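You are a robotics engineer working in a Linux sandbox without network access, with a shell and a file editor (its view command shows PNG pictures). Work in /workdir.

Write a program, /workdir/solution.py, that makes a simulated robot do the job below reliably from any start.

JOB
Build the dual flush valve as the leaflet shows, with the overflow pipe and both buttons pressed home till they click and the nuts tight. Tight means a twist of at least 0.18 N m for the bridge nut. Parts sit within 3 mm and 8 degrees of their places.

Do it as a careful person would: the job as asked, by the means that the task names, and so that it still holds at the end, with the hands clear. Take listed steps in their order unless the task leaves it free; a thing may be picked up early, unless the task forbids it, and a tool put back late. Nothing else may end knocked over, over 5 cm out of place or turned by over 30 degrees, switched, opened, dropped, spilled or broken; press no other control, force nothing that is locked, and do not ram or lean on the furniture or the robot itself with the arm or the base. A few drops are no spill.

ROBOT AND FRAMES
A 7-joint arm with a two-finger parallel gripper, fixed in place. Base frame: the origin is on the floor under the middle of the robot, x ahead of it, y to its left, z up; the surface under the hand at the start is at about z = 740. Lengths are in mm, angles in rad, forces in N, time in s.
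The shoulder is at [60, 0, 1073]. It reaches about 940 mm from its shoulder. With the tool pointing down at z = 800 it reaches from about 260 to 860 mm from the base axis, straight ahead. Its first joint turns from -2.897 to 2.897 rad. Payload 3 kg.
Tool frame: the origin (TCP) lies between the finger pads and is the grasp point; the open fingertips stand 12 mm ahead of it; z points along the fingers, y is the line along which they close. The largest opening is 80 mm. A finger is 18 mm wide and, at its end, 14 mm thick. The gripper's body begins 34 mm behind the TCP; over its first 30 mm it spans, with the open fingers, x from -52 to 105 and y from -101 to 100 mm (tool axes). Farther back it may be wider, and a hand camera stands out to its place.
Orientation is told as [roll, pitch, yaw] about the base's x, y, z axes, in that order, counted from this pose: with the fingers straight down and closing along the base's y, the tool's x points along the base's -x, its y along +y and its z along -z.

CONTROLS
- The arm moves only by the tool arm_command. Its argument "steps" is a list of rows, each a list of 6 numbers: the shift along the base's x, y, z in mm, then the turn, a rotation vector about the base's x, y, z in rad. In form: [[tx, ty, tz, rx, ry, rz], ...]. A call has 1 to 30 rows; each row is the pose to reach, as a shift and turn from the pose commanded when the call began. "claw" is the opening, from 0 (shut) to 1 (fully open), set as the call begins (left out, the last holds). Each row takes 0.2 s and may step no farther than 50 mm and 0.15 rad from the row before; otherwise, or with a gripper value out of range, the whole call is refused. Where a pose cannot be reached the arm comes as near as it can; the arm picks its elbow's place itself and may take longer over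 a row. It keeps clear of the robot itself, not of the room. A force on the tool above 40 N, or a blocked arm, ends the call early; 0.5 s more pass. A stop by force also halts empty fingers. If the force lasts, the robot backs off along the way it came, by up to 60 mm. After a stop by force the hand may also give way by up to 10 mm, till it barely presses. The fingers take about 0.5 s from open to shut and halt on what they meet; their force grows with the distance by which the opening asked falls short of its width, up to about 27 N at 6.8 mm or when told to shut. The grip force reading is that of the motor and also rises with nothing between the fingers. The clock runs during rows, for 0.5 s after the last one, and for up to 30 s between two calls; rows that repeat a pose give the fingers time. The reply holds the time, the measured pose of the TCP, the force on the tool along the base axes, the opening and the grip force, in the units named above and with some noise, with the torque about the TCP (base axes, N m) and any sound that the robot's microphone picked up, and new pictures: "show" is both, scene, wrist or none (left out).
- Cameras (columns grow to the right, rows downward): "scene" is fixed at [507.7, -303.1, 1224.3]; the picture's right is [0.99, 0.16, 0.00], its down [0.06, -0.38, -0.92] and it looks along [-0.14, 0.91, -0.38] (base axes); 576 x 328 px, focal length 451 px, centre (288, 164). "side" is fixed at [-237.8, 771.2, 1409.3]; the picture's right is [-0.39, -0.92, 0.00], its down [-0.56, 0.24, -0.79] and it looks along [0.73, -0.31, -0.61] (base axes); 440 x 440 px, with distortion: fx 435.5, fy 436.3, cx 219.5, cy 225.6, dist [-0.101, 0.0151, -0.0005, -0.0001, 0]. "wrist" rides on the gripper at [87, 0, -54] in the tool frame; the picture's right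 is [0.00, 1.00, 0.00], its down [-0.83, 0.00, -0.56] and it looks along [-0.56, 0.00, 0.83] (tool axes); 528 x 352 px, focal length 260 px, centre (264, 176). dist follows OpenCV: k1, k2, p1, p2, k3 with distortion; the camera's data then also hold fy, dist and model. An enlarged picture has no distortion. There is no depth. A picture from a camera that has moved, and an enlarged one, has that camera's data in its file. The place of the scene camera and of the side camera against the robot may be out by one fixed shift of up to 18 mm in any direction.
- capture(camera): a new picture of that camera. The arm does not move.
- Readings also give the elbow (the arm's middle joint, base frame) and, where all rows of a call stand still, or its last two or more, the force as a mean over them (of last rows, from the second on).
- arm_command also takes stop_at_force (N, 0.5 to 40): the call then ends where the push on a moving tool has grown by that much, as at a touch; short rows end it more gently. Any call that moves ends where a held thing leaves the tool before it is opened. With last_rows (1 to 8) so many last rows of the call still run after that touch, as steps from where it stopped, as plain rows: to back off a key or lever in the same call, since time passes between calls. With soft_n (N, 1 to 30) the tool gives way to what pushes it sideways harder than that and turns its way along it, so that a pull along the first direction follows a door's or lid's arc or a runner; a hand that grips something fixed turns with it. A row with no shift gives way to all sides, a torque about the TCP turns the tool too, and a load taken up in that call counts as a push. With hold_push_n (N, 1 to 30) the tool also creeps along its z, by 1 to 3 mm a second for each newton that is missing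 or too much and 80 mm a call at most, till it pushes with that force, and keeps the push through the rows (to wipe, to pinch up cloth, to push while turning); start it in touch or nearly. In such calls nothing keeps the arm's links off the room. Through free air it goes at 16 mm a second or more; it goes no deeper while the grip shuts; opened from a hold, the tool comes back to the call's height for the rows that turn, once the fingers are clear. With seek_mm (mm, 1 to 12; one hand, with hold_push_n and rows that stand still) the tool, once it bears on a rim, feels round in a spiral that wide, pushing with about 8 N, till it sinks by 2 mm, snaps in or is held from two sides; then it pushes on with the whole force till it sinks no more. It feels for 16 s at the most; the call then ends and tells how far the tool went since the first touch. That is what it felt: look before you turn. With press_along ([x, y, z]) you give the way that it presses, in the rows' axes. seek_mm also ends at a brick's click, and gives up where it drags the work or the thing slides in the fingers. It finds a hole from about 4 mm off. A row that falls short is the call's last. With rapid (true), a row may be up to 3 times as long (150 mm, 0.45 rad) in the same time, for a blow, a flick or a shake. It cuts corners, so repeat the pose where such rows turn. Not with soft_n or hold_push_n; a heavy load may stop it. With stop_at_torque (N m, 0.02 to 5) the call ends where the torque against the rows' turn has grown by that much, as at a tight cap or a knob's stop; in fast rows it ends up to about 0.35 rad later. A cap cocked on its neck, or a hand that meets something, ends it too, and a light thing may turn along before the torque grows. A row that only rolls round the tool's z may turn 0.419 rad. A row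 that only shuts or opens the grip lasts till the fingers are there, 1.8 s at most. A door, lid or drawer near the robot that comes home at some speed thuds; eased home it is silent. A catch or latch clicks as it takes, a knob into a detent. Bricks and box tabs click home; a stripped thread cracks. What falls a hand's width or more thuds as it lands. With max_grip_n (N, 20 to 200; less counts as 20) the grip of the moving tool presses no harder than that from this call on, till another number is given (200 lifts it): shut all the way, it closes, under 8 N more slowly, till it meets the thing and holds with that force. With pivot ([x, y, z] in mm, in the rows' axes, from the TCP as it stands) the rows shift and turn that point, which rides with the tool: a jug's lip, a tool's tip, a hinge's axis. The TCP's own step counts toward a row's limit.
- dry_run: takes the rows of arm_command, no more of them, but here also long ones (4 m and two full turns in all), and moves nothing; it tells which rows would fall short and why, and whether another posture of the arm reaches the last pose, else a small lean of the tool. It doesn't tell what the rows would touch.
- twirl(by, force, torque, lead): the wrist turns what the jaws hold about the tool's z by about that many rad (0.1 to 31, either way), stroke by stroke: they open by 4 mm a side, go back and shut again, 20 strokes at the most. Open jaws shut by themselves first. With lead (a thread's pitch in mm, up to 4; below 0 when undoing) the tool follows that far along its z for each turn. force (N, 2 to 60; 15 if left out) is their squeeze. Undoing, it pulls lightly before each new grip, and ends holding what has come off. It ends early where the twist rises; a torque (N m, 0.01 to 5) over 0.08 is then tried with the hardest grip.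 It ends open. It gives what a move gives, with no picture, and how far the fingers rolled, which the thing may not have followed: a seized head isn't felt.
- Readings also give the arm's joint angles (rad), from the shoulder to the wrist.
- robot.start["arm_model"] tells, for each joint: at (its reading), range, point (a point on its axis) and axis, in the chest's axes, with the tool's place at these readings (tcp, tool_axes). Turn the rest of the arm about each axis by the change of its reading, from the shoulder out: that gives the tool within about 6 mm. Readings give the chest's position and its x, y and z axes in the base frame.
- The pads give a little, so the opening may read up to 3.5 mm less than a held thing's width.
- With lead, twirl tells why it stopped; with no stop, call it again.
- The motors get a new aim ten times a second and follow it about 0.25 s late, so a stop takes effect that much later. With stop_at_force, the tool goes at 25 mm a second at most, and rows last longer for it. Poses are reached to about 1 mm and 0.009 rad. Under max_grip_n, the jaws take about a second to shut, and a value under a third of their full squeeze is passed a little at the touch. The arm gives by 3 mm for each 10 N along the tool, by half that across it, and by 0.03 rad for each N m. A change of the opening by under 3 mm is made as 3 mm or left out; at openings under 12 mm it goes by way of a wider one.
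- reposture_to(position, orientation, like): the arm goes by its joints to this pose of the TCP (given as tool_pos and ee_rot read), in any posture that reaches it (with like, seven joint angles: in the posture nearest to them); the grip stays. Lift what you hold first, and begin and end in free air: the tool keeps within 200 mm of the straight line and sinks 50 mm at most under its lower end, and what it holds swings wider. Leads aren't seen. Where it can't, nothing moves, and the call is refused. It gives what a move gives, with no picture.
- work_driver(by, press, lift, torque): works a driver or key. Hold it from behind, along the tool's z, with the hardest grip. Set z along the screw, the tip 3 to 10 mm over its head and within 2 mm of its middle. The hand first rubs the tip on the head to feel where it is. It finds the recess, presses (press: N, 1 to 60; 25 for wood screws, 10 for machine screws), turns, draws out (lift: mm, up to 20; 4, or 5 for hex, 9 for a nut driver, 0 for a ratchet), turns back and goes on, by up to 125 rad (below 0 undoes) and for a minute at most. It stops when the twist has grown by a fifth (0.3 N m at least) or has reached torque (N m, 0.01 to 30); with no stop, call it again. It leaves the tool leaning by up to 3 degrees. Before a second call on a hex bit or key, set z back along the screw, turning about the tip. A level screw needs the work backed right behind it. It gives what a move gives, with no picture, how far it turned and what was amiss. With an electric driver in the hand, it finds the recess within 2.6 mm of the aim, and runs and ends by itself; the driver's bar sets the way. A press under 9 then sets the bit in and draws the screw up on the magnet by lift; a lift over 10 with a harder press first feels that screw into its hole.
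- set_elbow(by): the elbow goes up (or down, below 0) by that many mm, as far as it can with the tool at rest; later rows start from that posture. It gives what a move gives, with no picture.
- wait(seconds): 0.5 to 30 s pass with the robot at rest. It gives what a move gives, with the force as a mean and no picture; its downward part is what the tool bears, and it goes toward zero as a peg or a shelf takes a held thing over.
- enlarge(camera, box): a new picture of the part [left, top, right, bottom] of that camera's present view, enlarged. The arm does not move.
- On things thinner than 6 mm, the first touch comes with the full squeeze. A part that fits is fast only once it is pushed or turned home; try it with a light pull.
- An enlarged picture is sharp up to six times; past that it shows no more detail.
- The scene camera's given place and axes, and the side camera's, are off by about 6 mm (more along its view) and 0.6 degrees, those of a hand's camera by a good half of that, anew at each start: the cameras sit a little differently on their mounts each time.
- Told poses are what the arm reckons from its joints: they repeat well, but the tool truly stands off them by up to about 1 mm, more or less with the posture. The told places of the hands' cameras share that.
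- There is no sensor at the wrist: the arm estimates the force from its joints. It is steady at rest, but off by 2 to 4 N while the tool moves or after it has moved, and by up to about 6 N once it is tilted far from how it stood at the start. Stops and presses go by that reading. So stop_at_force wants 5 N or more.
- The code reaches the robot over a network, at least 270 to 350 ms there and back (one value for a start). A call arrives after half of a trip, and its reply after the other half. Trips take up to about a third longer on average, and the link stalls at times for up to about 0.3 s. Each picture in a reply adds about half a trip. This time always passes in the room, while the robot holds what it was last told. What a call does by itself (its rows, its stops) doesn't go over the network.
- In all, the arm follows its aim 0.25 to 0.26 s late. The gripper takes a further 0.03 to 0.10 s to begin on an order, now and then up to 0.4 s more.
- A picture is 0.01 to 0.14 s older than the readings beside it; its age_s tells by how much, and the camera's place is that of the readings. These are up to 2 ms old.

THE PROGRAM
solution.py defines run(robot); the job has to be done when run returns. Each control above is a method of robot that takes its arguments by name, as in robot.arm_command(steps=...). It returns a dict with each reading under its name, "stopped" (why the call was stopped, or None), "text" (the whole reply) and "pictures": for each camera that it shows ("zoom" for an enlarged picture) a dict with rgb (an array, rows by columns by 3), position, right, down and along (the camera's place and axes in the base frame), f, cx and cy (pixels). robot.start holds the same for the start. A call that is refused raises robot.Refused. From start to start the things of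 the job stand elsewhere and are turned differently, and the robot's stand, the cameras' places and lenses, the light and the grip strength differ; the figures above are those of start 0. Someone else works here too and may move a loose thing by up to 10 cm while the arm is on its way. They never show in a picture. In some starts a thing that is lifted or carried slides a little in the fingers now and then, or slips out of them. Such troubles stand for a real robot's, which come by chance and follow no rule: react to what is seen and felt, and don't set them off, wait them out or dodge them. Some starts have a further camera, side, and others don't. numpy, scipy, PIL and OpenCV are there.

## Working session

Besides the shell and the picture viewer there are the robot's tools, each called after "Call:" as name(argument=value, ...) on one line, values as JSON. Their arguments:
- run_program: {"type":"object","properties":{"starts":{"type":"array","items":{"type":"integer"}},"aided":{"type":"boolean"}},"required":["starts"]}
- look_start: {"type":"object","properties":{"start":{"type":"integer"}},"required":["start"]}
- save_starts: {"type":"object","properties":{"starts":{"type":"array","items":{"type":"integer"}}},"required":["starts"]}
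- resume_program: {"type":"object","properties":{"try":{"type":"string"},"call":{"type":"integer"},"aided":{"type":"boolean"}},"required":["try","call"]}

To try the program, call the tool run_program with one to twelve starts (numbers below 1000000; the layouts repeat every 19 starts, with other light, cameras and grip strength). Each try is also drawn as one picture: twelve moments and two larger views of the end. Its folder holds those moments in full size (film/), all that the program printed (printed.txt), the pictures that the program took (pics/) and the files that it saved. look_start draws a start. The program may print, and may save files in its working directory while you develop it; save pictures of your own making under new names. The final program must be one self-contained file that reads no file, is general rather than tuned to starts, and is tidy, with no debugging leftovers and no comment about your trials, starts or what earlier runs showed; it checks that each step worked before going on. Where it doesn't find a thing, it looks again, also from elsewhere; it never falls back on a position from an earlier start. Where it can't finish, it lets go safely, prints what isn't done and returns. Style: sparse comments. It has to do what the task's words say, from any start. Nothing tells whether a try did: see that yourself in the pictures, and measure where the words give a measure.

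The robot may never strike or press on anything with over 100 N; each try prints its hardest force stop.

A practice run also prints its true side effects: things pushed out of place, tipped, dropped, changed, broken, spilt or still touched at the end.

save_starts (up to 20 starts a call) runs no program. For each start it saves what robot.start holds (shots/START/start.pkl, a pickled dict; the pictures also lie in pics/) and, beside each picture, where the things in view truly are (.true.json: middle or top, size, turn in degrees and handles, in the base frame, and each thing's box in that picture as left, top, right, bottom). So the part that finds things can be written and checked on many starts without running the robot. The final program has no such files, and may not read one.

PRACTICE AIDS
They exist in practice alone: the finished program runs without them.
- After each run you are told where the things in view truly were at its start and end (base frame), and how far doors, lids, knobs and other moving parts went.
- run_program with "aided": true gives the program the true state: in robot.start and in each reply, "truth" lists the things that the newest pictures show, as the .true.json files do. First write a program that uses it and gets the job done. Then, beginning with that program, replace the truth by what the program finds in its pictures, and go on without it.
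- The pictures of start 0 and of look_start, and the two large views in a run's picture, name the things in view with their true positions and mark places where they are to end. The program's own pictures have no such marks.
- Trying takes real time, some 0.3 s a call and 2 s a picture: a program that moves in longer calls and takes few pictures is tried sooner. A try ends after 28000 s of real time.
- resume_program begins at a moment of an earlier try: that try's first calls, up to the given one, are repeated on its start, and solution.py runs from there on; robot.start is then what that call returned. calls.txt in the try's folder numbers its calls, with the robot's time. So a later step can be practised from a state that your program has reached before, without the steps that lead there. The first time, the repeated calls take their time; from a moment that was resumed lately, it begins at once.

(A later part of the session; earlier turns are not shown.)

Call:
run_program(starts=[218,219,220,221,222,223,224,225,226])

```text
start 218: the program ran to its end; ended at 1719 s after 873 calls; force stops 0; side effects: none; picture: runs/043_start218/film.png
truly, at the start (base frame, mm): flush seal middle [437.0, 663.0, 761.0], turned -45.0 degrees; lift tube middle [409.0, 764.0, 789.0], turned -7.0 degrees; ballast ring middle [366.0, 561.0, 754.0], turned 70.0 degrees; large float middle [287.0, 639.0, 762.0], turned -144.0 degrees; small float middle [161.0, 615.0, 758.0], turned -64.0 degrees; valve bridge middle [543.0, 303.0, 755.0], turned -45.0 degrees; green push rod middle [643.0, 497.0, 777.0], turned -11.0 degrees; blue push rod middle [387.0, 477.0, 777.0], turned 139.0 degrees; overflow pipe middle [296.0, 713.0, 801.0], turned -45.0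 degrees; bridge nut middle [505.0, 267.0, 752.0], turned -56.0 degrees; small flush button middle [337.0, 496.0, 756.0], turned 124.0 degrees; bridge nut middle [646.0, 305.0, 756.0], turned 70.0 degrees; large flush button middle [581.0, 356.0, 756.0], turned -112.0 degrees
truly, at the end (base frame, mm): flush seal middle [515.0, 543.0, 781.0], turned -32.0 degrees; lift tube middle [515.0, 543.0, 824.0], turned 83.0 degrees; ballast ring middle [515.0, 543.0, 794.0], turned -59.0 degrees; large float middle [515.0, 544.0, 813.0], turned -131.0 degrees; small float middle [515.0, 543.0, 836.0], turned 134.0 degrees; valve bridge middle [515.0, 544.0, 890.0], turned -45.0 degrees; green push rod middle [503.0, 555.0, 898.0], turned -41.0 degrees; blue push rod middle [527.0, 533.0, 898.0], turned 145.0 degrees; overflow pipe middle [551.0, 580.0, 818.0], turned -100.0 degrees; bridge nut middle [554.0, 503.0, 903.0], turned 47.0 degrees; small flush button middle [503.0, 555.0, 925.0], turned 130.0 degrees; bridge nut middle [475.0, 582.0, 903.0], turned 142.0 degrees; large flush button middle [527.0, 533.0, 925.0], turned -94.0 degrees; flush valve stand middle [523.0, 551.0, 831.0], turned -45.0 degrees; flush valve board middle [476.0, 504.0, 758.0], turned -45.0 degrees; flush valve leaflet middle [745.0, 668.0, 873.0], turned -35.0 degrees
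Setback: the ballast ring isn't where it was.
The valve is built.

start 219: the program ran to its end; ended at 1511 s after 785 calls; force stops 0; side effects: none; picture: runs/043_start219/film.png
truly, at the start (base frame, mm): flush seal middle [366.0, 663.0, 761.0], turned -45.0 degrees; lift tube middle [320.0, 723.0, 789.0], turned -45.0 degrees; ballast ring middle [360.0, 480.0, 754.0], turned -21.0 degrees; large float middle [135.0, 586.0, 762.0], turned 64.0 degrees; small float middle [215.0, 509.0, 759.0], turned 87.0 degrees; valve bridge middle [405.0, 343.0, 755.0], turned 106.0 degrees; green push rod middle [575.0, 286.0, 777.0], turned 97.0 degrees; blue push rod middle [285.0, 532.0, 777.0], turned 24.0 degrees; overflow pipe middle [225.0, 713.0, 801.0], turned -45.0 degrees; bridge nut middle [680.0, 360.0, 756.0], turned 165.0 degrees; small flush button middle [408.0, 453.0, 756.0], turned -38.0 degrees; bridge nut middle [624.0, 340.0, 756.0], turned 72.0 degrees; large flush button middle [484.0, 407.0, 756.0], turned -29.0 degrees; flush valve board middle [405.0, 504.0, 758.0], turned -45.0 degrees; flush valve stand middle [453.0, 552.0, 831.0], turned -45.0 degrees; flush valve leaflet middle [649.0, 643.0, 873.0], turned -42.0 degrees
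truly, at the end (base frame, mm): flush seal middle [444.0, 543.0, 781.0], turned -44.0 degrees; lift tube middle [444.0, 543.0, 824.0], turned -73.0 degrees; ballast ring middle [444.0, 543.0, 794.0], turned -20.0 degrees; large float middle [444.0, 544.0, 813.0], turned 40.0 degrees; small float middle [444.0, 543.0, 836.0], turned 111.0 degrees; valve bridge middle [444.0, 543.0, 890.0], turned 135.0 degrees; green push rod middle [433.0, 556.0, 898.0], turned 132.0 degrees; blue push rod middle [457.0, 532.0, 898.0], turned 32.0 degrees; overflow pipe middle [481.0, 579.0, 818.0], turned -100.0 degrees; bridge nut middle [483.0, 503.0, 903.0], turned -153.0 degrees; small flush button middle [433.0, 556.0, 925.0], turned -20.0 degrees; bridge nut middle [404.0, 582.0, 903.0], turned 113.0 degrees; large flush button middle [457.0, 532.0, 925.0], turned 1.0 degrees; flush valve stand middle [452.0, 551.0, 831.0], turned -45.0 degrees; flush valve board middle [405.0, 504.0, 758.0], turned -45.0 degrees; flush valve leaflet middle [649.0, 643.0, 873.0], turned -42.0 degrees
The valve is built.

start 220: the program ran to its end; ended at 1813 s after 829 calls; force stops 0; side effects: none; picture: runs/043_start220/film.png
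truly, at the start (base frame, mm): flush seal middle [402.0, 699.0, 761.0], turned -45.0 degrees; lift tube middle [269.0, 664.0, 789.0], turned -44.0 degrees; ballast ring middle [341.0, 614.0, 754.0], turned -50.0 degrees; large float middle [343.0, 514.0, 762.0], turned -175.0 degrees; small float middle [168.0, 605.0, 757.0], turned 14.0 degrees; valve bridge middle [467.0, 377.0, 755.0], turned 133.0 degrees; green push rod middle [612.0, 315.0, 777.0], turned -141.0 degrees; blue push rod middle [512.0, 412.0, 777.0], turned 11.0 degrees; overflow pipe middle [260.0, 748.0, 801.0], turned -45.0 degrees; bridge nut middle [464.0, 725.0, 752.0], turned -75.0 degrees; small flush button middle [623.0, 377.0, 756.0], turned -15.0 degrees; bridge nut middle [633.0, 542.0, 756.0], turned 48.0 degrees; large flush button middle [711.0, 442.0, 756.0], turned -45.0 degrees; apricot towel middle [747.0, 201.0, 759.0], its own corners [[622.0, 203.0, 747.0], [755.0, 77.0, 747.0], [871.0, 211.0, 792.0], [754.0, 338.0, 747.0]], 30% lying open; towel basket middle [752.0, 207.0, 757.0], turned -45.0 degrees
truly, at the end (base frame, mm): flush seal middle [479.0, 579.0, 781.0], turned -148.0 degrees; lift tube middle [479.0, 578.0, 824.0], turned -52.0 degrees; ballast ring middle [479.0, 578.0, 794.0], turned -79.0 degrees; large float middle [479.0, 578.0, 813.0], turned -164.0 degrees; small float middle [480.0, 578.0, 836.0], turned -113.0 degrees; valve bridge middle [479.0, 579.0, 890.0], turned 135.0 degrees; green push rod middle [467.0, 591.0, 898.0], turned -105.0 degrees; blue push rod middle [491.0, 568.0, 898.0], turned 30.0 degrees; overflow pipe middle [515.0, 615.0, 818.0], turned -102.0 degrees; bridge nut middle [519.0, 539.0, 903.0], turned 138.0 degrees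; small flush button middle [467.0, 591.0, 925.0], turned -9.0 degrees; bridge nut middle [439.0, 618.0, 903.0], turned 97.0 degrees; large flush button middle [491.0, 568.0, 925.0], turned 45.0 degrees; flush valve stand middle [487.0, 587.0, 831.0], turned -45.0 degrees; flush valve board middle [441.0, 540.0, 758.0], turned -45.0 degrees; flush valve leaflet middle [629.0, 786.0, 873.0], turned -43.0 degrees
The valve is built.

start 221: the program ran to its end; ended at 1841 s after 946 calls; force stops 0; side effects: none; picture: runs/043_start221/film.png
truly, at the start (base frame, mm): flush seal middle [366.0, 663.0, 761.0], turned -45.0 degrees; lift tube middle [296.0, 697.0, 789.0], turned 52.0 degrees; ballast ring middle [89.0, 614.0, 753.0], turned 105.0 degrees; large float middle [202.0, 602.0, 762.0], turned -56.0 degrees; small float middle [240.0, 474.0, 759.0], turned -152.0 degrees; valve bridge middle [472.0, 303.0, 755.0], turned -45.0 degrees; green push rod middle [655.0, 464.0, 768.0], turned -36.0 degrees; blue push rod middle [346.0, 612.0, 777.0], turned 70.0 degrees; overflow pipe middle [225.0, 713.0, 801.0], turned -45.0 degrees; bridge nut middle [391.0, 309.0, 752.0], turned -42.0 degrees; small flush button middle [564.0, 375.0, 756.0], turned 130.0 degrees; bridge nut middle [342.0, 490.0, 756.0], turned 45.0 degrees; large flush button middle [407.0, 433.0, 756.0], turned -5.0 degrees; flush valve board middle [405.0, 504.0, 758.0], turned -45.0 degrees; flush valve stand middle [453.0, 552.0, 831.0], turned -45.0 degrees
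truly, at the end (base frame, mm): flush seal middle [445.0, 543.0, 781.0], turned 27.0 degrees; lift tube middle [444.0, 543.0, 824.0], turned -84.0 degrees; ballast ring middle [444.0, 542.0, 794.0], turned 137.0 degrees; large float middle [444.0, 543.0, 813.0], turned -72.0 degrees; small float middle [444.0, 543.0, 836.0], turned -140.0 degrees; valve bridge middle [444.0, 543.0, 890.0], turned -45.0 degrees; green push rod middle [432.0, 556.0, 898.0], turned -7.0 degrees; blue push rod middle [456.0, 532.0, 898.0], turned 65.0 degrees; overflow pipe middle [481.0, 580.0, 818.0], turned -100.0 degrees; bridge nut middle [484.0, 504.0, 903.0], turned -50.0 degrees; small flush button middle [432.0, 556.0, 925.0], turned 172.0 degrees; bridge nut middle [405.0, 583.0, 903.0], turned 99.0 degrees; large flush button middle [456.0, 532.0, 925.0], turned 25.0 degrees; flush valve stand middle [453.0, 552.0, 831.0], turned -45.0 degrees; flush valve board middle [406.0, 504.0, 758.0], turned -45.0 degrees; flush valve leaflet middle [622.0, 742.0, 873.0], turned -33.0 degrees
Setback: the arm stopped on its way (stopped in row 16: the held thing left the tool).
The valve is built.

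start 222: the program ran to its end; ended at 1621 s after 779 calls; force stops 0; side effects: none; picture: runs/043_start222/film.png
truly, at the start (base frame, mm): flush seal middle [331.0, 699.0, 761.0], turned -45.0 degrees; lift tube middle [216.0, 691.0, 789.0], turned 74.0 degrees; ballast ring middle [141.0, 560.0, 752.0], turned 59.0 degrees; large float middle [240.0, 504.0, 762.0], turned 95.0 degrees; small float middle [267.0, 623.0, 759.0], turned 21.0 degrees; valve bridge middle [397.0, 367.0, 755.0], turned 116.0 degrees; green push rod middle [380.0, 494.0, 777.0], turned -30.0 degrees; blue push rod middle [470.0, 426.0, 777.0], turned -97.0 degrees; overflow pipe middle [190.0, 748.0, 801.0], turned -45.0 degrees; bridge nut middle [604.0, 337.0, 756.0], turned -173.0 degrees; small flush button middle [641.0, 397.0, 756.0], turned 178.0 degrees; bridge nut middle [641.0, 465.0, 756.0], turned 1.0 degrees; large flush button middle [528.0, 380.0, 756.0], turned 167.0 degrees; flush valve board middle [370.0, 540.0, 758.0], turned -45.0 degrees; flush valve stand middle [417.0, 587.0, 831.0], turned -45.0 degrees
truly, at the end (base frame, mm): flush seal middle [409.0, 579.0, 781.0], turned 64.0 degrees; lift tube middle [409.0, 579.0, 824.0], turned 99.0 degrees; ballast ring middle [410.0, 579.0, 794.0], turned -70.0 degrees; large float middle [409.0, 580.0, 813.0], turned 103.0 degrees; small float middle [409.0, 580.0, 836.0], turned -10.0 degrees; valve bridge middle [410.0, 579.0, 890.0], turned 135.0 degrees; green push rod middle [398.0, 590.0, 898.0], turned 7.0 degrees; blue push rod middle [422.0, 567.0, 898.0], turned -79.0 degrees; overflow pipe middle [446.0, 615.0, 818.0], turned -106.0 degrees; bridge nut middle [369.0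, 618.0, 903.0], turned 3.0 degrees; small flush button middle [398.0, 590.0, 925.0], turned -176.0 degrees; bridge nut middle [449.0, 539.0, 903.0], turned 79.0 degrees; large flush button middle [422.0, 567.0, 925.0], turned -175.0 degrees; flush valve stand middle [417.0, 587.0, 831.0], turned -45.0 degrees; flush valve board middle [370.0, 540.0, 758.0], turned -45.0 degrees; flush valve leaflet middle [548.0, 790.0, 873.0], turned -52.0 degrees
The valve is built.

start 223: the program ran to its end; ended at 1563 s after 797 calls; force stops 0; side effects: none; picture: runs/043_start223/film.png
truly, at the start (base frame, mm): flush seal middle [437.0, 593.0, 761.0], turned -45.0 degrees; lift tube middle [331.0, 505.0, 789.0], turned -156.0 degrees; ballast ring middle [278.0, 463.0, 754.0], turned -14.0 degrees; large float middle [238.0, 529.0, 762.0], turned 81.0 degrees; small float middle [329.0, 388.0, 759.0], turned -66.0 degrees; valve bridge middle [535.0, 199.0, 755.0], turned -43.0 degrees; green push rod middle [753.0, 269.0, 777.0], turned 89.0 degrees; blue push rod middle [737.0, 305.0, 777.0], turned 156.0 degrees; overflow pipe middle [296.0, 642.0, 801.0], turned -45.0 degrees; bridge nut middle [609.0, 367.0, 756.0], turned -125.0 degrees; small flush button middle [427.0, 423.0, 756.0], turned -71.0 degrees; bridge nut middle [633.0, 284.0, 756.0], turned -102.0 degrees; large flush button middle [697.0, 248.0, 756.0], turned -121.0 degrees
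truly, at the end (base frame, mm): flush seal middle [515.0, 471.0, 781.0], turned -34.0 degrees; lift tube middle [515.0, 471.0, 824.0], turned -153.0 degrees; ballast ring middle [515.0, 470.0, 794.0], turned -15.0 degrees; large float middle [515.0, 471.0, 813.0], turned 88.0 degrees; small float middle [515.0, 471.0, 836.0], turned -54.0 degrees; valve bridge middle [515.0, 472.0, 890.0], turned -45.0 degrees; green push rod middle [503.0, 484.0, 898.0], turned -157.0 degrees; blue push rod middle [527.0, 459.0, 898.0], turned -162.0 degrees; overflow pipe middle [551.0, 508.0, 818.0], turned -94.0 degrees; bridge nut middle [475.0, 511.0, 903.0], turned -40.0 degrees; small flush button middle [503.0, 484.0, 925.0], turned -47.0 degrees; bridge nut middle [554.0, 432.0, 903.0], turned -31.0 degrees; large flush button middle [527.0, 459.0, 925.0], turned 17.0 degrees; flush valve stand middle [523.0, 480.0, 831.0], turned -45.0 degrees; flush valve board middle [476.0, 433.0, 758.0], turned -45.0 degrees; flush valve leaflet middle [714.0, 654.0, 873.0], turned -43.0 degrees
The valve is built.

start 224: the program ran to its end; ended at 1652 s after 854 calls; force stops 0; side effects: none; picture: runs/043_start224/film.png
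truly, at the start (base frame, mm): flush seal middle [402.0, 628.0, 761.0], turned -45.0 degrees; lift tube middle [337.0, 663.0, 789.0], turned 102.0 degrees; ballast ring middle [320.0, 455.0, 754.0], turned -122.0 degrees; large float middle [242.0, 600.0, 762.0], turned -169.0 degrees; small float middle [330.0, 535.0, 759.0], turned -57.0 degrees; valve bridge middle [508.0, 267.0, 755.0], turned -45.0 degrees; green push rod middle [659.0, 431.0, 777.0], turned -18.0 degrees; blue push rod middle [476.0, 381.0, 777.0], turned -71.0 degrees; overflow pipe middle [260.0, 677.0, 801.0], turned -45.0 degrees; bridge nut middle [392.0, 310.0, 753.0], turned 129.0 degrees; small flush button middle [694.0, 284.0, 756.0], turned -58.0 degrees; bridge nut middle [578.0, 445.0, 756.0], turned 9.0 degrees; large flush button middle [390.0, 444.0, 756.0], turned -65.0 degrees; flush valve board middle [441.0, 469.0, 758.0], turned -45.0 degrees; flush valve stand middle [488.0, 516.0, 831.0], turned -45.0 degrees
truly, at the end (base frame, mm): flush seal middle [480.0, 508.0, 781.0], turned -94.0 degrees; lift tube middle [480.0, 508.0, 824.0], turned 82.0 degrees; ballast ring middle [481.0, 508.0, 794.0], turned -116.0 degrees; large float middle [480.0, 508.0, 813.0], turned -163.0 degrees; small float middle [480.0, 508.0, 836.0], turned -27.0 degrees; valve bridge middle [481.0, 507.0, 890.0], turned -45.0 degrees; green push rod middle [469.0, 520.0, 898.0], turned 30.0 degrees; blue push rod middle [493.0, 496.0, 898.0], turned -52.0 degrees; overflow pipe middle [516.0, 544.0, 818.0], turned -93.0 degrees; bridge nut middle [519.0, 468.0, 903.0], turned 178.0 degrees; small flush button middle [469.0, 520.0, 925.0], turned 81.0 degrees; bridge nut middle [440.0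, 547.0, 903.0], turned 178.0 degrees; large flush button middle [493.0, 496.0, 925.0], turned -39.0 degrees; flush valve stand middle [488.0, 516.0, 831.0], turned -45.0 degrees; flush valve board middle [441.0, 469.0, 758.0], turned -45.0 degrees; flush valve leaflet middle [647.0, 727.0, 873.0], turned -39.0 degrees
Setback: the arm stopped on its way (stopped in row 4: the held thing left the tool).
The valve is built.

start 225: the program ran to its end; ended at 1636 s after 789 calls; force stops 1, the hardest at 46 N; side effects: none; picture: runs/043_start225/film.png
truly, at the start (base frame, mm): flush seal middle [366.0, 522.0, 761.0], turned -45.0 degrees; lift tube middle [318.0, 389.0, 789.0], turned 114.0 degrees; ballast ring middle [267.0, 439.0, 754.0], turned -160.0 degrees; large float middle [147.0, 443.0, 762.0], turned -161.0 degrees; small float middle [236.0, 503.0, 759.0], turned -81.0 degrees; valve bridge middle [458.0, 160.0, 755.0], turned 121.0 degrees; green push rod middle [342.0, 462.0, 777.0], turned 22.0 degrees; blue push rod middle [688.0, 228.0, 777.0], turned -79.0 degrees; overflow pipe middle [225.0, 571.0, 801.0], turned -45.0 degrees; bridge nut middle [644.0, 336.0, 749.0], turned -25.0 degrees; small flush button middle [366.0, 359.0, 756.0], turned -11.0 degrees; bridge nut middle [598.0, 142.0, 756.0], turned 43.0 degrees; large flush button middle [614.0, 197.0, 756.0], turned 137.0 degrees; flush valve board middle [405.0, 363.0, 758.0], turned -45.0 degrees; flush valve stand middle [453.0, 410.0, 831.0], turned -45.0 degrees; small red t-shirt middle [95.0, 711.0, 774.0], its own corners (two of the hem, then the upper outer ends) [[125.0, 696.0, 753.0], [112.0, 719.0, 745.0], [114.0, 813.0, 745.0], [43.0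, 621.0, 746.0]], the middle of its top edge [52.0, 730.0, 746.0], 21% lying open
truly, at the end (base frame, mm): flush seal middle [444.0, 401.0, 781.0], turned -147.0 degrees; lift tube middle [444.0, 401.0, 824.0], turned 120.0 degrees; ballast ring middle [444.0, 401.0, 794.0], turned -142.0 degrees; large float middle [444.0, 401.0, 813.0], turned -180.0 degrees; small float middle [444.0, 401.0, 836.0], turned -117.0 degrees; valve bridge middle [444.0, 402.0, 890.0], turned 135.0 degrees; green push rod middle [433.0, 414.0, 898.0], turned 22.0 degrees; blue push rod middle [457.0, 390.0, 898.0], turned -57.0 degrees; overflow pipe middle [481.0, 438.0, 818.0], turned -107.0 degrees; bridge nut middle [483.0, 362.0, 903.0], turned -2.0 degrees; small flush button middle [433.0, 414.0, 925.0], turned 49.0 degrees; bridge nut middle [404.0, 441.0, 903.0], turned -142.0 degrees; large flush button middle [457.0, 390.0, 925.0], turned -102.0 degrees; flush valve stand middle [452.0, 410.0, 831.0], turned -45.0 degrees; flush valve board middle [405.0, 363.0, 758.0], turned -45.0 degrees; flush valve leaflet middle [645.0, 533.0, 873.0], turned -43.0 degrees
The valve is built.

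start 226: the program ran to its end; ended at 1697 s after 802 calls; force stops 0; side effects: none; picture: runs/043_start226/film.png
truly, at the start (base frame, mm): flush seal middle [296.0, 663.0, 761.0], turned -45.0 degrees; lift tube middle [194.0, 644.0, 789.0], turned 40.0 degrees; ballast ring middle [230.0, 715.0, 754.0], turned -67.0 degrees; large float middle [88.0, 590.0, 762.0], turned 63.0 degrees; small float middle [243.0, 485.0, 759.0], turned -23.0 degrees; valve bridge middle [402.0, 303.0, 755.0], turned -45.0 degrees; green push rod middle [571.0, 321.0, 777.0], turned 122.0 degrees; blue push rod middle [578.0, 403.0, 777.0], turned 59.0 degrees; overflow pipe middle [154.0, 713.0, 801.0], turned -45.0 degrees; bridge nut middle [630.0, 420.0, 749.0], turned -24.0 degrees; small flush button middle [359.0, 424.0, 756.0], turned -50.0 degrees; bridge nut middle [149.0, 501.0, 756.0], turned 94.0 degrees; large flush button middle [494.0, 291.0, 756.0], turned 147.0 degrees; apricot towel middle [641.0, 166.0, 759.0], its own corners [[516.0, 168.0, 747.0], [649.0, 42.0, 747.0], [765.0, 176.0, 792.0], [648.0, 303.0, 747.0]], 30% lying open; towel basket middle [646.0, 172.0, 757.0], turned -45.0 degrees
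truly, at the end (base frame, mm): flush seal middle [369.0, 544.0, 781.0], turned 62.0 degrees; lift tube middle [369.0, 544.0, 824.0], turned 30.0 degrees; ballast ring middle [369.0, 544.0, 794.0], turned -109.0 degrees; large float middle [369.0, 543.0, 813.0], turned 44.0 degrees; small float middle [369.0, 543.0, 836.0], turned -25.0 degrees; valve bridge middle [369.0, 544.0, 890.0], turned -46.0 degrees; green push rod middle [357.0, 556.0, 898.0], turned -143.0 degrees; blue push rod middle [381.0, 533.0, 898.0], turned 34.0 degrees; overflow pipe middle [407.0, 579.0, 818.0], turned -109.0 degrees; bridge nut middle [408.0, 503.0, 903.0], turned 54.0 degrees; small flush button middle [357.0, 556.0, 925.0], turned -46.0 degrees; bridge nut middle [330.0, 584.0, 903.0], turned 103.0 degrees; large flush button middle [381.0, 533.0, 925.0], turned -93.0 degrees; flush valve stand middle [378.0, 552.0, 831.0], turned -46.0 degrees; flush valve board middle [335.0, 504.0, 758.0], turned -45.0 degrees; flush valve leaflet middle [572.0, 722.0, 873.0], turned -53.0 degrees
The valve is built.
```

```bash
cd /workdir/runs/043_start225; ls | head; head -5 calls.txt; grep -n -i "force\|stopp" calls.txt | grep -v stop_at_force | head -20; wc -l calls.txt
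```

```text
calls.txt
film
film.png
pics
printed.txt
solution.py
1 2.9 s arm_command
2 3.2 s enlarge
3 7.3 s arm_command
4 7.6 s enlarge
5 10.4 s arm_command
789 calls.txt
```

View /workdir/runs/043_start225/film.png

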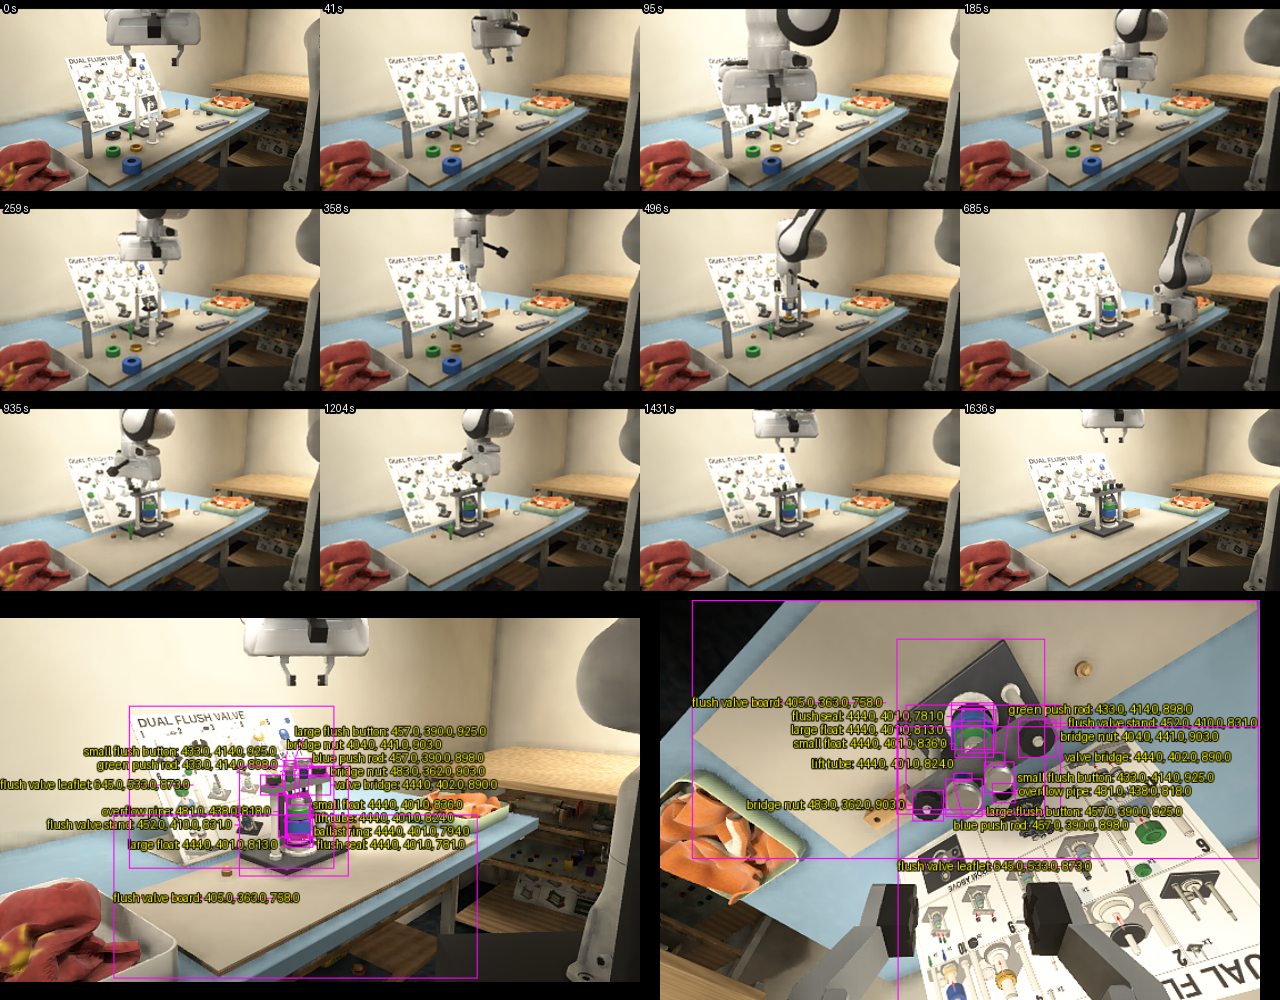

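Call:
run_program(starts=[227,228,230,231,232,233,234,235,236])

```text
start 227: the program ran to its end; ended at 1612 s after 848 calls; force stops 0; side effects: none; picture: runs/044_start227/film.png
truly, at the start (base frame, mm): flush seal middle [296.0, 663.0, 761.0], turned -45.0 degrees; lift tube middle [85.0, 595.0, 789.0], turned -54.0 degrees; ballast ring middle [232.0, 482.0, 754.0], turned 142.0 degrees; large float middle [136.0, 653.0, 762.0], turned 134.0 degrees; small float middle [166.0, 507.0, 759.0], turned -101.0 degrees; valve bridge middle [402.0, 303.0, 755.0], turned -45.0 degrees; green push rod middle [473.0, 491.0, 777.0], turned -121.0 degrees; blue push rod middle [360.0, 431.0, 777.0], turned -97.0 degrees; overflow pipe middle [154.0, 713.0, 801.0], turned -45.0 degrees; bridge nut middle [526.0, 525.0, 750.0], turned 56.0 degrees; small flush button middle [636.0, 414.0, 751.0], turned -61.0 degrees; bridge nut middle [486.0, 332.0, 756.0], turned 70.0 degrees; large flush button middle [502.0, 399.0, 756.0], turned -72.0 degrees; flush valve board middle [334.0, 504.0, 758.0], turned -45.0 degrees
truly, at the end (base frame, mm): flush seal middle [373.0, 543.0, 781.0], turned 37.0 degrees; lift tube middle [374.0, 543.0, 824.0], turned -70.0 degrees; ballast ring middle [374.0, 542.0, 794.0], turned 131.0 degrees; large float middle [374.0, 543.0, 813.0], turned 0.0 degrees; small float middle [374.0, 543.0, 836.0], turned -106.0 degrees; valve bridge middle [374.0, 543.0, 890.0], turned -45.0 degrees; green push rod middle [362.0, 555.0, 898.0], turned -90.0 degrees; blue push rod middle [385.0, 532.0, 898.0], turned -91.0 degrees; overflow pipe middle [409.0, 580.0, 818.0], turned -108.0 degrees; bridge nut middle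 [413.0, 504.0, 903.0], turned 74.0 degrees; small flush button middle [362.0, 555.0, 925.0], turned -15.0 degrees; bridge nut middle [333.0, 582.0, 903.0], turned 141.0 degrees; large flush button middle [385.0, 532.0, 925.0], turned -41.0 degrees; flush valve stand middle [381.0, 551.0, 831.0], turned -45.0 degrees; flush valve board middle [335.0, 504.0, 758.0], turned -45.0 degrees; flush valve leaflet middle [609.0, 692.0, 873.0], turned -41.0 degrees
Setback: the arm stopped on its way (stopped in row 8: the held thing left the tool).
The valve is built.

start 228: the program ran to its end; ended at 1775 s after 855 calls; force stops 0; side effects: none; picture: runs/044_start228/film.png
truly, at the start (base frame, mm): flush seal middle [402.0, 699.0, 761.0], turned -45.0 degrees; lift tube middle [356.0, 759.0, 789.0], turned -45.0 degrees; ballast ring middle [289.0, 626.0, 754.0], turned 140.0 degrees; large float middle [202.0, 603.0, 762.0], turned -135.0 degrees; small float middle [302.0, 712.0, 759.0], turned 77.0 degrees; valve bridge middle [494.0, 330.0, 755.0], turned -77.0 degrees; green push rod middle [633.0, 421.0, 777.0], turned -177.0 degrees; blue push rod middle [739.0, 500.0, 748.0], turned 65.0 degrees; overflow pipe middle [260.0, 748.0, 801.0], turned -45.0 degrees; bridge nut middle [569.0, 505.0, 756.0], turned -126.0 degrees; small flush button middle [353.0, 576.0, 756.0], turned -78.0 degrees; bridge nut middle [646.0, 338.0, 756.0], turned 24.0 degrees; large flush button middle [486.0, 454.0, 756.0], turned -136.0 degrees; flush valve board middle [441.0, 540.0, 758.0], turned -45.0 degrees; flush valve stand middle [488.0, 587.0, 831.0], turned -45.0 degrees
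truly, at the end (base frame, mm): flush seal middle [480.0, 579.0, 781.0], turned -147.0 degrees; lift tube middle [480.0, 578.0, 824.0], turned 7.0 degrees; ballast ring middle [481.0, 578.0, 794.0], turned 140.0 degrees; large float middle [481.0, 578.0, 813.0], turned -147.0 degrees; small float middle [481.0, 578.0, 836.0], turned -175.0 degrees; valve bridge middle [480.0, 578.0, 890.0], turned -45.0 degrees; green push rod middle [468.0, 591.0, 898.0], turned -153.0 degrees; blue push rod middle [492.0, 566.0, 898.0], turned 171.0 degrees; overflow pipe middle [517.0, 615.0, 818.0], turned -107.0 degrees; bridge nut middle [519.0, 539.0, 903.0], turned -180.0 degrees; small flush button middle [468.0, 591.0, 925.0], turned -42.0 degrees; bridge nut middle [440.0, 618.0, 903.0], turned 69.0 degrees; large flush button middle [492.0, 566.0, 925.0], turned -113.0 degrees; flush valve stand middle [488.0, 587.0, 831.0], turned -45.0 degrees; flush valve board middle [441.0, 540.0, 758.0], turned -45.0 degrees; flush valve leaflet middle [690.0, 734.0, 873.0], turned -50.0 degrees
The valve is built.

start 230: the program ran to its end; ended at 3351 s after 1666 calls; force stops 0; side effects: none; picture: runs/044_start230/film.png
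truly, at the start (base frame, mm): flush seal middle [437.0, 663.0, 761.0], turned -45.0 degrees; lift tube middle [395.0, 751.0, 789.0], turned -110.0 degrees; ballast ring middle [570.0, 378.0, 754.0], turned 96.0 degrees; large float middle [234.0, 614.0, 762.0], turned 106.0 degrees; small float middle [359.0, 621.0, 759.0], turned -45.0 degrees; valve bridge middle [460.0, 342.0, 755.0], turned -51.0 degrees; green push rod middle [636.0, 332.0, 777.0], turned -17.0 degrees; blue push rod middle [474.0, 449.0, 777.0], turned 153.0 degrees; overflow pipe middle [296.0, 713.0, 801.0], turned -45.0 degrees; bridge nut middle [369.0, 513.0, 756.0], turned -5.0 degrees; small flush button middle [631.0, 484.0, 756.0], turned 145.0 degrees; bridge nut middle [509.0, 251.0, 754.0], turned -50.0 degrees; large flush button middle [658.0, 528.0, 754.0], turned -28.0 degrees; flush valve board middle [476.0, 504.0, 758.0], turned -45.0 degrees; flush valve stand middle [523.0, 552.0, 831.0], turned -45.0 degrees
truly, at the end (base frame, mm): flush seal middle [515.0, 543.0, 781.0], turned -33.0 degrees; lift tube middle [515.0, 543.0, 824.0], turned -69.0 degrees; ballast ring middle [515.0, 543.0, 794.0], turned 95.0 degrees; large float middle [515.0, 543.0, 813.0], turned 93.0 degrees; small float middle [515.0, 543.0, 836.0], turned -34.0 degrees; valve bridge middle [515.0, 543.0, 890.0], turned -45.0 degrees; green push rod middle [503.0, 555.0, 898.0], turned 19.0 degrees; blue push rod middle [527.0, 530.0, 898.0], turned 171.0 degrees; overflow pipe middle [552.0, 579.0, 818.0], turned -107.0 degrees; bridge nut middle [475.0, 582.0, 903.0], turned 44.0 degrees; small flush button middle [503.0, 555.0, 925.0], turned 103.0 degrees; bridge nut middle [555.0,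 503.0, 903.0], turned 24.0 degrees; large flush button middle [632.0, 573.0, 747.0], turned -68.0 degrees; flush valve stand middle [523.0, 551.0, 831.0], turned -45.0 degrees; flush valve board middle [476.0, 504.0, 758.0], turned -45.0 degrees; flush valve leaflet middle [675.0, 743.0, 873.0], turned -51.0 degrees
Setback: the arm stopped on its way (stopped in row 7: the held thing left the tool).
Setback: the fingers can't get at the large button.
Setback: the fingers can't get at the large button.
Setback: the fingers can't get at the large button.
Setback: the fingers can't get at the large button.
Setback: the fingers can't get at the large button.
Setback: the fingers can't get at the large button.
Setback: the fingers can't get at the large button.
Stopped: the fingers can't get at the large button.
Not in place: large button.

start 231: the program ran to its end; ended at 1541 s after 780 calls; force stops 0; side effects: none; picture: runs/044_start231/film.png
truly, at the start (base frame, mm): flush seal middle [472.0, 628.0, 761.0], turned -45.0 degrees; lift tube middle [535.0, 385.0, 789.0], turned 50.0 degrees; ballast ring middle [307.0, 499.0, 754.0], turned 170.0 degrees; large float middle [329.0, 573.0, 762.0], turned 51.0 degrees; small float middle [418.0, 713.0, 759.0], turned 32.0 degrees; valve bridge middle [590.0, 276.0, 755.0], turned 138.0 degrees; green push rod middle [386.0, 417.0, 777.0], turned -101.0 degrees; blue push rod middle [663.0, 284.0, 777.0], turned -169.0 degrees; overflow pipe middle [331.0, 677.0, 801.0], turned -45.0 degrees; bridge nut middle [746.0, 422.0, 756.0], turned -178.0 degrees; small flush button middle [342.0, 447.0, 756.0], turned 72.0 degrees; bridge nut middle [407.0, 511.0, 756.0], turned 116.0 degrees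; large flush button middle [745.0, 337.0, 756.0], turned 169.0 degrees
truly, at the end (base frame, mm): flush seal middle [550.0, 508.0, 781.0], turned -34.0 degrees; lift tube middle [551.0, 508.0, 824.0], turned 78.0 degrees; ballast ring middle [551.0, 508.0, 794.0], turned 171.0 degrees; large float middle [550.0, 509.0, 813.0], turned 50.0 degrees; small float middle [551.0, 508.0, 836.0], turned 68.0 degrees; valve bridge middle [550.0, 507.0, 890.0], turned 135.0 degrees; green push rod middle [538.0, 520.0, 898.0], turned -95.0 degrees; blue push rod middle [562.0, 495.0, 898.0], turned -133.0 degrees; overflow pipe middle [587.0, 544.0, 818.0], turned -87.0 degrees; bridge nut middle [590.0, 468.0, 903.0], turned -96.0 degrees; small flush button middle [538.0, 520.0, 925.0], turned 78.0 degrees; bridge nut middle [511.0, 547.0, 903.0], turned -171.0 degrees; large flush button middle [562.0, 495.0, 925.0], turned -173.0 degrees; flush valve stand middle [559.0, 516.0, 831.0], turned -45.0 degrees; flush valve board middle [511.0, 469.0, 758.0], turned -45.0 degrees; flush valve leaflet middle [689.0, 744.0, 873.0], turned -39.0 degrees
The valve is built.

start 232: the program ran to its end; ended at 1529 s after 763 calls; force stops 0; side effects: none; picture: runs/044_start232/film.png
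truly, at the start (base frame, mm): flush seal middle [437.0, 593.0, 761.0], turned -45.0 degrees; lift tube middle [299.0, 414.0, 789.0], turned 130.0 degrees; ballast ring middle [389.0, 669.0, 754.0], turned 160.0 degrees; large float middle [250.0, 540.0, 762.0], turned -45.0 degrees; small float middle [405.0, 422.0, 759.0], turned 33.0 degrees; valve bridge middle [530.0, 252.0, 755.0], turned 127.0 degrees; green push rod middle [596.0, 373.0, 777.0], turned -3.0 degrees; blue push rod middle [680.0, 467.0, 749.0], turned 131.0 degrees; overflow pipe middle [296.0, 642.0, 801.0], turned -45.0 degrees; bridge nut middle [577.0, 146.0, 756.0], turned -129.0 degrees; small flush button middle [641.0, 220.0, 756.0], turned 14.0 degrees; bridge nut middle [470.0, 399.0, 756.0], turned -137.0 degrees; large flush button middle [686.0, 245.0, 756.0], turned 28.0 degrees; flush valve board middle [476.0, 433.0, 758.0], turned -45.0 degrees; flush valve stand middle [523.0, 481.0, 831.0], turned -45.0 degrees; small red t-shirt middle [165.0, 781.0, 774.0], its own corners (two of the hem, then the upper outer ends) [[196.0, 767.0, 753.0], [182.0, 790.0, 745.0], [185.0, 884.0, 745.0], [114.0, 692.0, 746.0]], the middle of its top edge [122.0, 801.0, 746.0], 21% lying open
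truly, at the end (base frame, mm): flush seal middle [515.0, 472.0, 781.0], turned -36.0 degrees; lift tube middle [514.0, 472.0, 824.0], turned 143.0 degrees; ballast ring middle [514.0, 472.0, 794.0], turned -170.0 degrees; large float middle [513.0, 471.0, 813.0], turned -38.0 degrees; small float middle [513.0, 471.0, 836.0], turned 50.0 degrees; valve bridge middle [514.0, 472.0, 890.0], turned 135.0 degrees; green push rod middle [503.0, 484.0, 898.0], turned -39.0 degrees; blue push rod middle [527.0, 460.0, 898.0], turned 172.0 degrees; overflow pipe middle [551.0, 509.0, 818.0], turned -88.0 degrees; bridge nut middle [554.0, 432.0, 903.0], turned -25.0 degrees; small flush button middle [503.0, 484.0, 925.0], turned 123.0 degrees; bridge nut middle [474.0, 511.0, 903.0], turned -70.0 degrees; large flush button middle [527.0, 460.0, 925.0], turned 154.0 degrees; flush valve stand middle [523.0, 480.0, 831.0], turned -45.0 degrees; flush valve board middle [476.0, 433.0, 758.0], turned -45.0 degrees; flush valve leaflet middle [630.0, 676.0, 873.0], turned -43.0 degrees
The valve is built.

start 233: the program ran to its end; ended at 1686 s after 812 calls; force stops 0; side effects: none; picture: runs/044_start233/film.png
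truly, at the start (base frame, mm): flush seal middle [472.0, 557.0, 761.0], turned -45.0 degrees; lift tube middle [396.0, 591.0, 789.0], turned -171.0 degrees; ballast ring middle [267.0, 480.0, 754.0], turned 148.0 degrees; large float middle [393.0, 321.0, 762.0], turned -104.0 degrees; small float middle [321.0, 382.0, 757.0], turned -88.0 degrees; valve bridge middle [578.0, 197.0, 755.0], turned -45.0 degrees; green push rod middle [542.0, 623.0, 748.0], turned 142.0 degrees; blue push rod middle [745.0, 216.0, 777.0], turned -168.0 degrees; overflow pipe middle [331.0, 607.0, 801.0], turned -45.0 degrees; bridge nut middle [585.0, 281.0, 756.0], turned -45.0 degrees; small flush button middle [448.0, 493.0, 756.0], turned 106.0 degrees; bridge nut middle [644.0, 330.0, 756.0], turned -120.0 degrees; large flush button middle [769.0, 265.0, 756.0], turned -126.0 degrees
truly, at the end (base frame, mm): flush seal middle [551.0, 437.0, 781.0], turned -81.0 degrees; lift tube middle [550.0, 436.0, 824.0], turned 60.0 degrees; ballast ring middle [550.0, 437.0, 794.0], turned 147.0 degrees; large float middle [550.0, 437.0, 813.0], turned -100.0 degrees; small float middle [550.0, 437.0, 836.0], turned -159.0 degrees; valve bridge middle [551.0, 437.0, 890.0], turned -46.0 degrees; green push rod middle [539.0, 449.0, 898.0], turned 173.0 degrees; blue push rod middle [562.0, 425.0, 898.0], turned -163.0 degrees; overflow pipe middle [587.0, 473.0, 818.0], turned -87.0 degrees; bridge nut middle [511.0, 476.0, 903.0], turned 27.0 degrees; small flush button middle [539.0, 449.0, 925.0], turned 75.0 degrees; bridge nut middle [590.0, 397.0, 903.0], turned 19.0 degrees; large flush button middle [562.0, 426.0, 925.0], turned -96.0 degrees; flush valve stand middle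 [559.0, 445.0, 831.0], turned -45.0 degrees; flush valve board middle [511.0, 398.0, 758.0], turned -45.0 degrees; flush valve leaflet middle [698.0, 655.0, 873.0], turned -58.0 degrees
The valve is built.

start 234: the program ran to its end; ended at 1130 s after 647 calls; force stops 0; side effects: none; picture: runs/044_start234/film.png
truly, at the start (base frame, mm): flush seal middle [402.0, 699.0, 761.0], turned -45.0 degrees; lift tube middle [367.0, 779.0, 789.0], turned -91.0 degrees; ballast ring middle [374.0, 544.0, 754.0], turned 113.0 degrees; large float middle [193.0, 602.0, 762.0], turned -166.0 degrees; small float middle [293.0, 666.0, 759.0], turned 30.0 degrees; valve bridge middle [453.0, 370.0, 755.0], turned 131.0 degrees; green push rod middle [504.0, 285.0, 777.0], turned 139.0 degrees; blue push rod middle [347.0, 436.0, 777.0], turned 49.0 degrees; overflow pipe middle [260.0, 748.0, 801.0], turned -45.0 degrees; bridge nut middle [711.0, 384.0, 756.0], turned -159.0 degrees; small flush button middle [605.0, 337.0, 756.0], turned 159.0 degrees; bridge nut middle [669.0, 419.0, 756.0], turned -116.0 degrees; large flush button middle [603.0, 457.0, 756.0], turned 50.0 degrees; flush valve board middle [441.0, 540.0, 758.0], turned -45.0 degrees
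truly, at the end (base frame, mm): flush seal middle [480.0, 579.0, 826.0], turned 34.0 degrees; lift tube middle [453.0, 789.0, 756.0], turned 87.0 degrees; ballast ring middle [374.0, 544.0, 754.0], turned 113.0 degrees; large float middle [193.0, 602.0, 762.0], turned -166.0 degrees; small float middle [293.0, 666.0, 759.0], turned 30.0 degrees; valve bridge middle [453.0, 370.0, 755.0], turned 131.0 degrees; green push rod middle [504.0, 285.0, 777.0], turned 139.0 degrees; blue push rod middle [347.0, 436.0, 777.0], turned 49.0 degrees; overflow pipe middle [260.0, 748.0, 801.0], turned -45.0 degrees; bridge nut middle [711.0, 384.0, 756.0], turned -159.0 degrees; small flush button middle [605.0, 337.0, 756.0], turned 159.0 degrees; bridge nut middle [669.0, 419.0, 756.0], turned -116.0 degrees; large flush button middle [603.0, 458.0, 756.0], turned 50.0 degrees; flush valve stand middle [488.0, 587.0, 831.0], turned -45.0 degrees; flush valve leaflet middle [643.0, 756.0, 873.0], turned -54.0 degrees; flush valve board middle [441.0, 540.0, 758.0], turned -45.0 degrees
Setback: the arm stopped on its way (stopped in row 10: the held thing left the tool).
Setback: the fingers can't get at the lift tube.
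Setback: the fingers can't get at the lift tube.
Setback: the fingers can't get at the lift tube.
Setback: the fingers can't get at the lift tube.
Setback: the fingers can't get at the lift tube.
Setback: the fingers can't get at the lift tube.
Setback: the fingers can't get at the lift tube.
Stopped: the fingers can't get at the lift tube.
Not in place: lift tube, ballast ring, large float, small float, overflow pipe, valve bridge, left bridge nut, right bridge nut, green push rod, blue push rod, small button, large button.

start 235: the program ran to its end; ended at 1663 s after 865 calls; force stops 0; side effects: none; picture: runs/044_start235/film.png
truly, at the start (base frame, mm): flush seal middle [728.0, 160.0, 761.0], turned -90.0 degrees; lift tube middle [718.0, 244.0, 789.0], turned 83.0 degrees; ballast ring middle [517.0, 203.0, 754.0], turned 135.0 degrees; large float middle [560.0, 70.0, 762.0], turned -133.0 degrees; small float middle [636.0, 145.0, 759.0], turned 104.0 degrees; valve bridge middle [548.0, -170.0, 755.0], turned -90.0 degrees; green push rod middle [497.0, -81.0, 768.0], turned -176.0 degrees; blue push rod middle [627.0, -95.0, 777.0], turned -73.0 degrees; overflow pipe middle [663.0, 295.0, 801.0], turned -90.0 degrees; bridge nut middle [665.0, -294.0, 756.0], turned 101.0 degrees; small flush button middle [602.0, -168.0, 756.0], turned -70.0 degrees; bridge nut middle [662.0, -172.0, 756.0], turned -113.0 degrees; large flush button middle [496.0, -249.0, 753.0], turned 126.0 degrees; flush valve board middle [643.0, 20.0, 758.0], turned -90.0 degrees
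truly, at the end (base frame, mm): flush seal middle [699.0, 21.0, 781.0], turned 168.0 degrees; lift tube middle [698.0, 21.0, 824.0], turned 120.0 degrees; ballast ring middle [699.0, 21.0, 794.0], turned 136.0 degrees; large float middle [699.0, 20.0, 813.0], turned -124.0 degrees; small float middle [699.0, 21.0, 836.0], turned 74.0 degrees; valve bridge middle [698.0, 21.0, 890.0], turned -90.0 degrees; green push rod middle [699.0, 38.0, 898.0], turned -145.0 degrees; blue push rod middle [699.0, 4.0, 898.0], turned -49.0 degrees; overflow pipe middle [750.0, 21.0, 818.0], turned -149.0 degrees; bridge nut middle [698.0, -36.0, 903.0], turned -85.0 degrees; small flush button middle [699.0, 38.0, 925.0], turned -34.0 degrees; bridge nut middle [698.0, 76.0, 903.0], turned -72.0 degrees; large flush button middle [699.0, 4.0, 925.0], turned 6.0 degrees; flush valve stand middle [710.0, 20.0, 831.0], turned -90.0 degrees; flush valve board middle [643.0, 20.0, 758.0], turned -90.0 degrees; flush valve leaflet middle [916.0, 8.0, 873.0], turned -89.0 degrees
Setback: the arm stopped on its way (stopped in row 4: the held thing left the tool).
The valve is built.

start 236: the program ran to its end; ended at 1594 s after 852 calls; force stops 0; side effects: none; picture: runs/044_start236/film.png
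truly, at the start (base frame, mm): flush seal middle [331.0, 628.0, 761.0], turned -45.0 degrees; lift tube middle [252.0, 693.0, 789.0], turned 158.0 degrees; ballast ring middle [257.0, 500.0, 754.0], turned 138.0 degrees; large float middle [190.0, 583.0, 762.0], turned -69.0 degrees; small float middle [238.0, 429.0, 759.0], turned -155.0 degrees; valve bridge middle [388.0, 333.0, 755.0], turned -48.0 degrees; green push rod middle [557.0, 453.0, 777.0], turned -28.0 degrees; blue push rod middle [629.0, 293.0, 777.0], turned -34.0 degrees; overflow pipe middle [190.0, 677.0, 801.0], turned -45.0 degrees; bridge nut middle [298.0, 558.0, 756.0], turned 77.0 degrees; small flush button middle [399.0, 399.0, 756.0], turned -153.0 degrees; bridge nut middle [511.0, 271.0, 756.0], turned 137.0 degrees; large flush button middle [453.0, 363.0, 756.0], turned -9.0 degrees; flush valve board middle [370.0, 469.0, 758.0], turned -45.0 degrees; flush valve stand middle [417.0, 516.0, 831.0], turned -45.0 degrees; flush valve leaflet middle [629.0, 626.0, 873.0], turned -42.0 degrees
truly, at the end (base frame, mm): flush seal middle [409.0, 508.0, 781.0], turned -38.0 degrees; lift tube middle [408.0, 508.0, 824.0], turned -159.0 degrees; ballast ring middle [408.0, 508.0, 794.0], turned 127.0 degrees; large float middle [408.0, 508.0, 813.0], turned -80.0 degrees; small float middle [408.0, 508.0, 836.0], turned -143.0 degrees; valve bridge middle [409.0, 508.0, 890.0], turned -45.0 degrees; green push rod middle [397.0, 521.0, 898.0], turned 14.0 degrees; blue push rod middle [422.0, 496.0, 898.0], turned 74.0 degrees; overflow pipe middle [446.0, 545.0, 818.0], turned -101.0 degrees; bridge nut middle [448.0, 468.0, 903.0], turned 76.0 degrees; small flush button middle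 [397.0, 521.0, 925.0], turned -130.0 degrees; bridge nut middle [369.0, 547.0, 903.0], turned 167.0 degrees; large flush button middle [422.0, 496.0, 925.0], turned 9.0 degrees; flush valve stand middle [417.0, 516.0, 831.0], turned -45.0 degrees; flush valve board middle [370.0, 469.0, 758.0], turned -45.0 degrees; flush valve leaflet middle [629.0, 626.0, 873.0], turned -42.0 degrees
Setback: the small button isn't where it was.
The valve is built.
```

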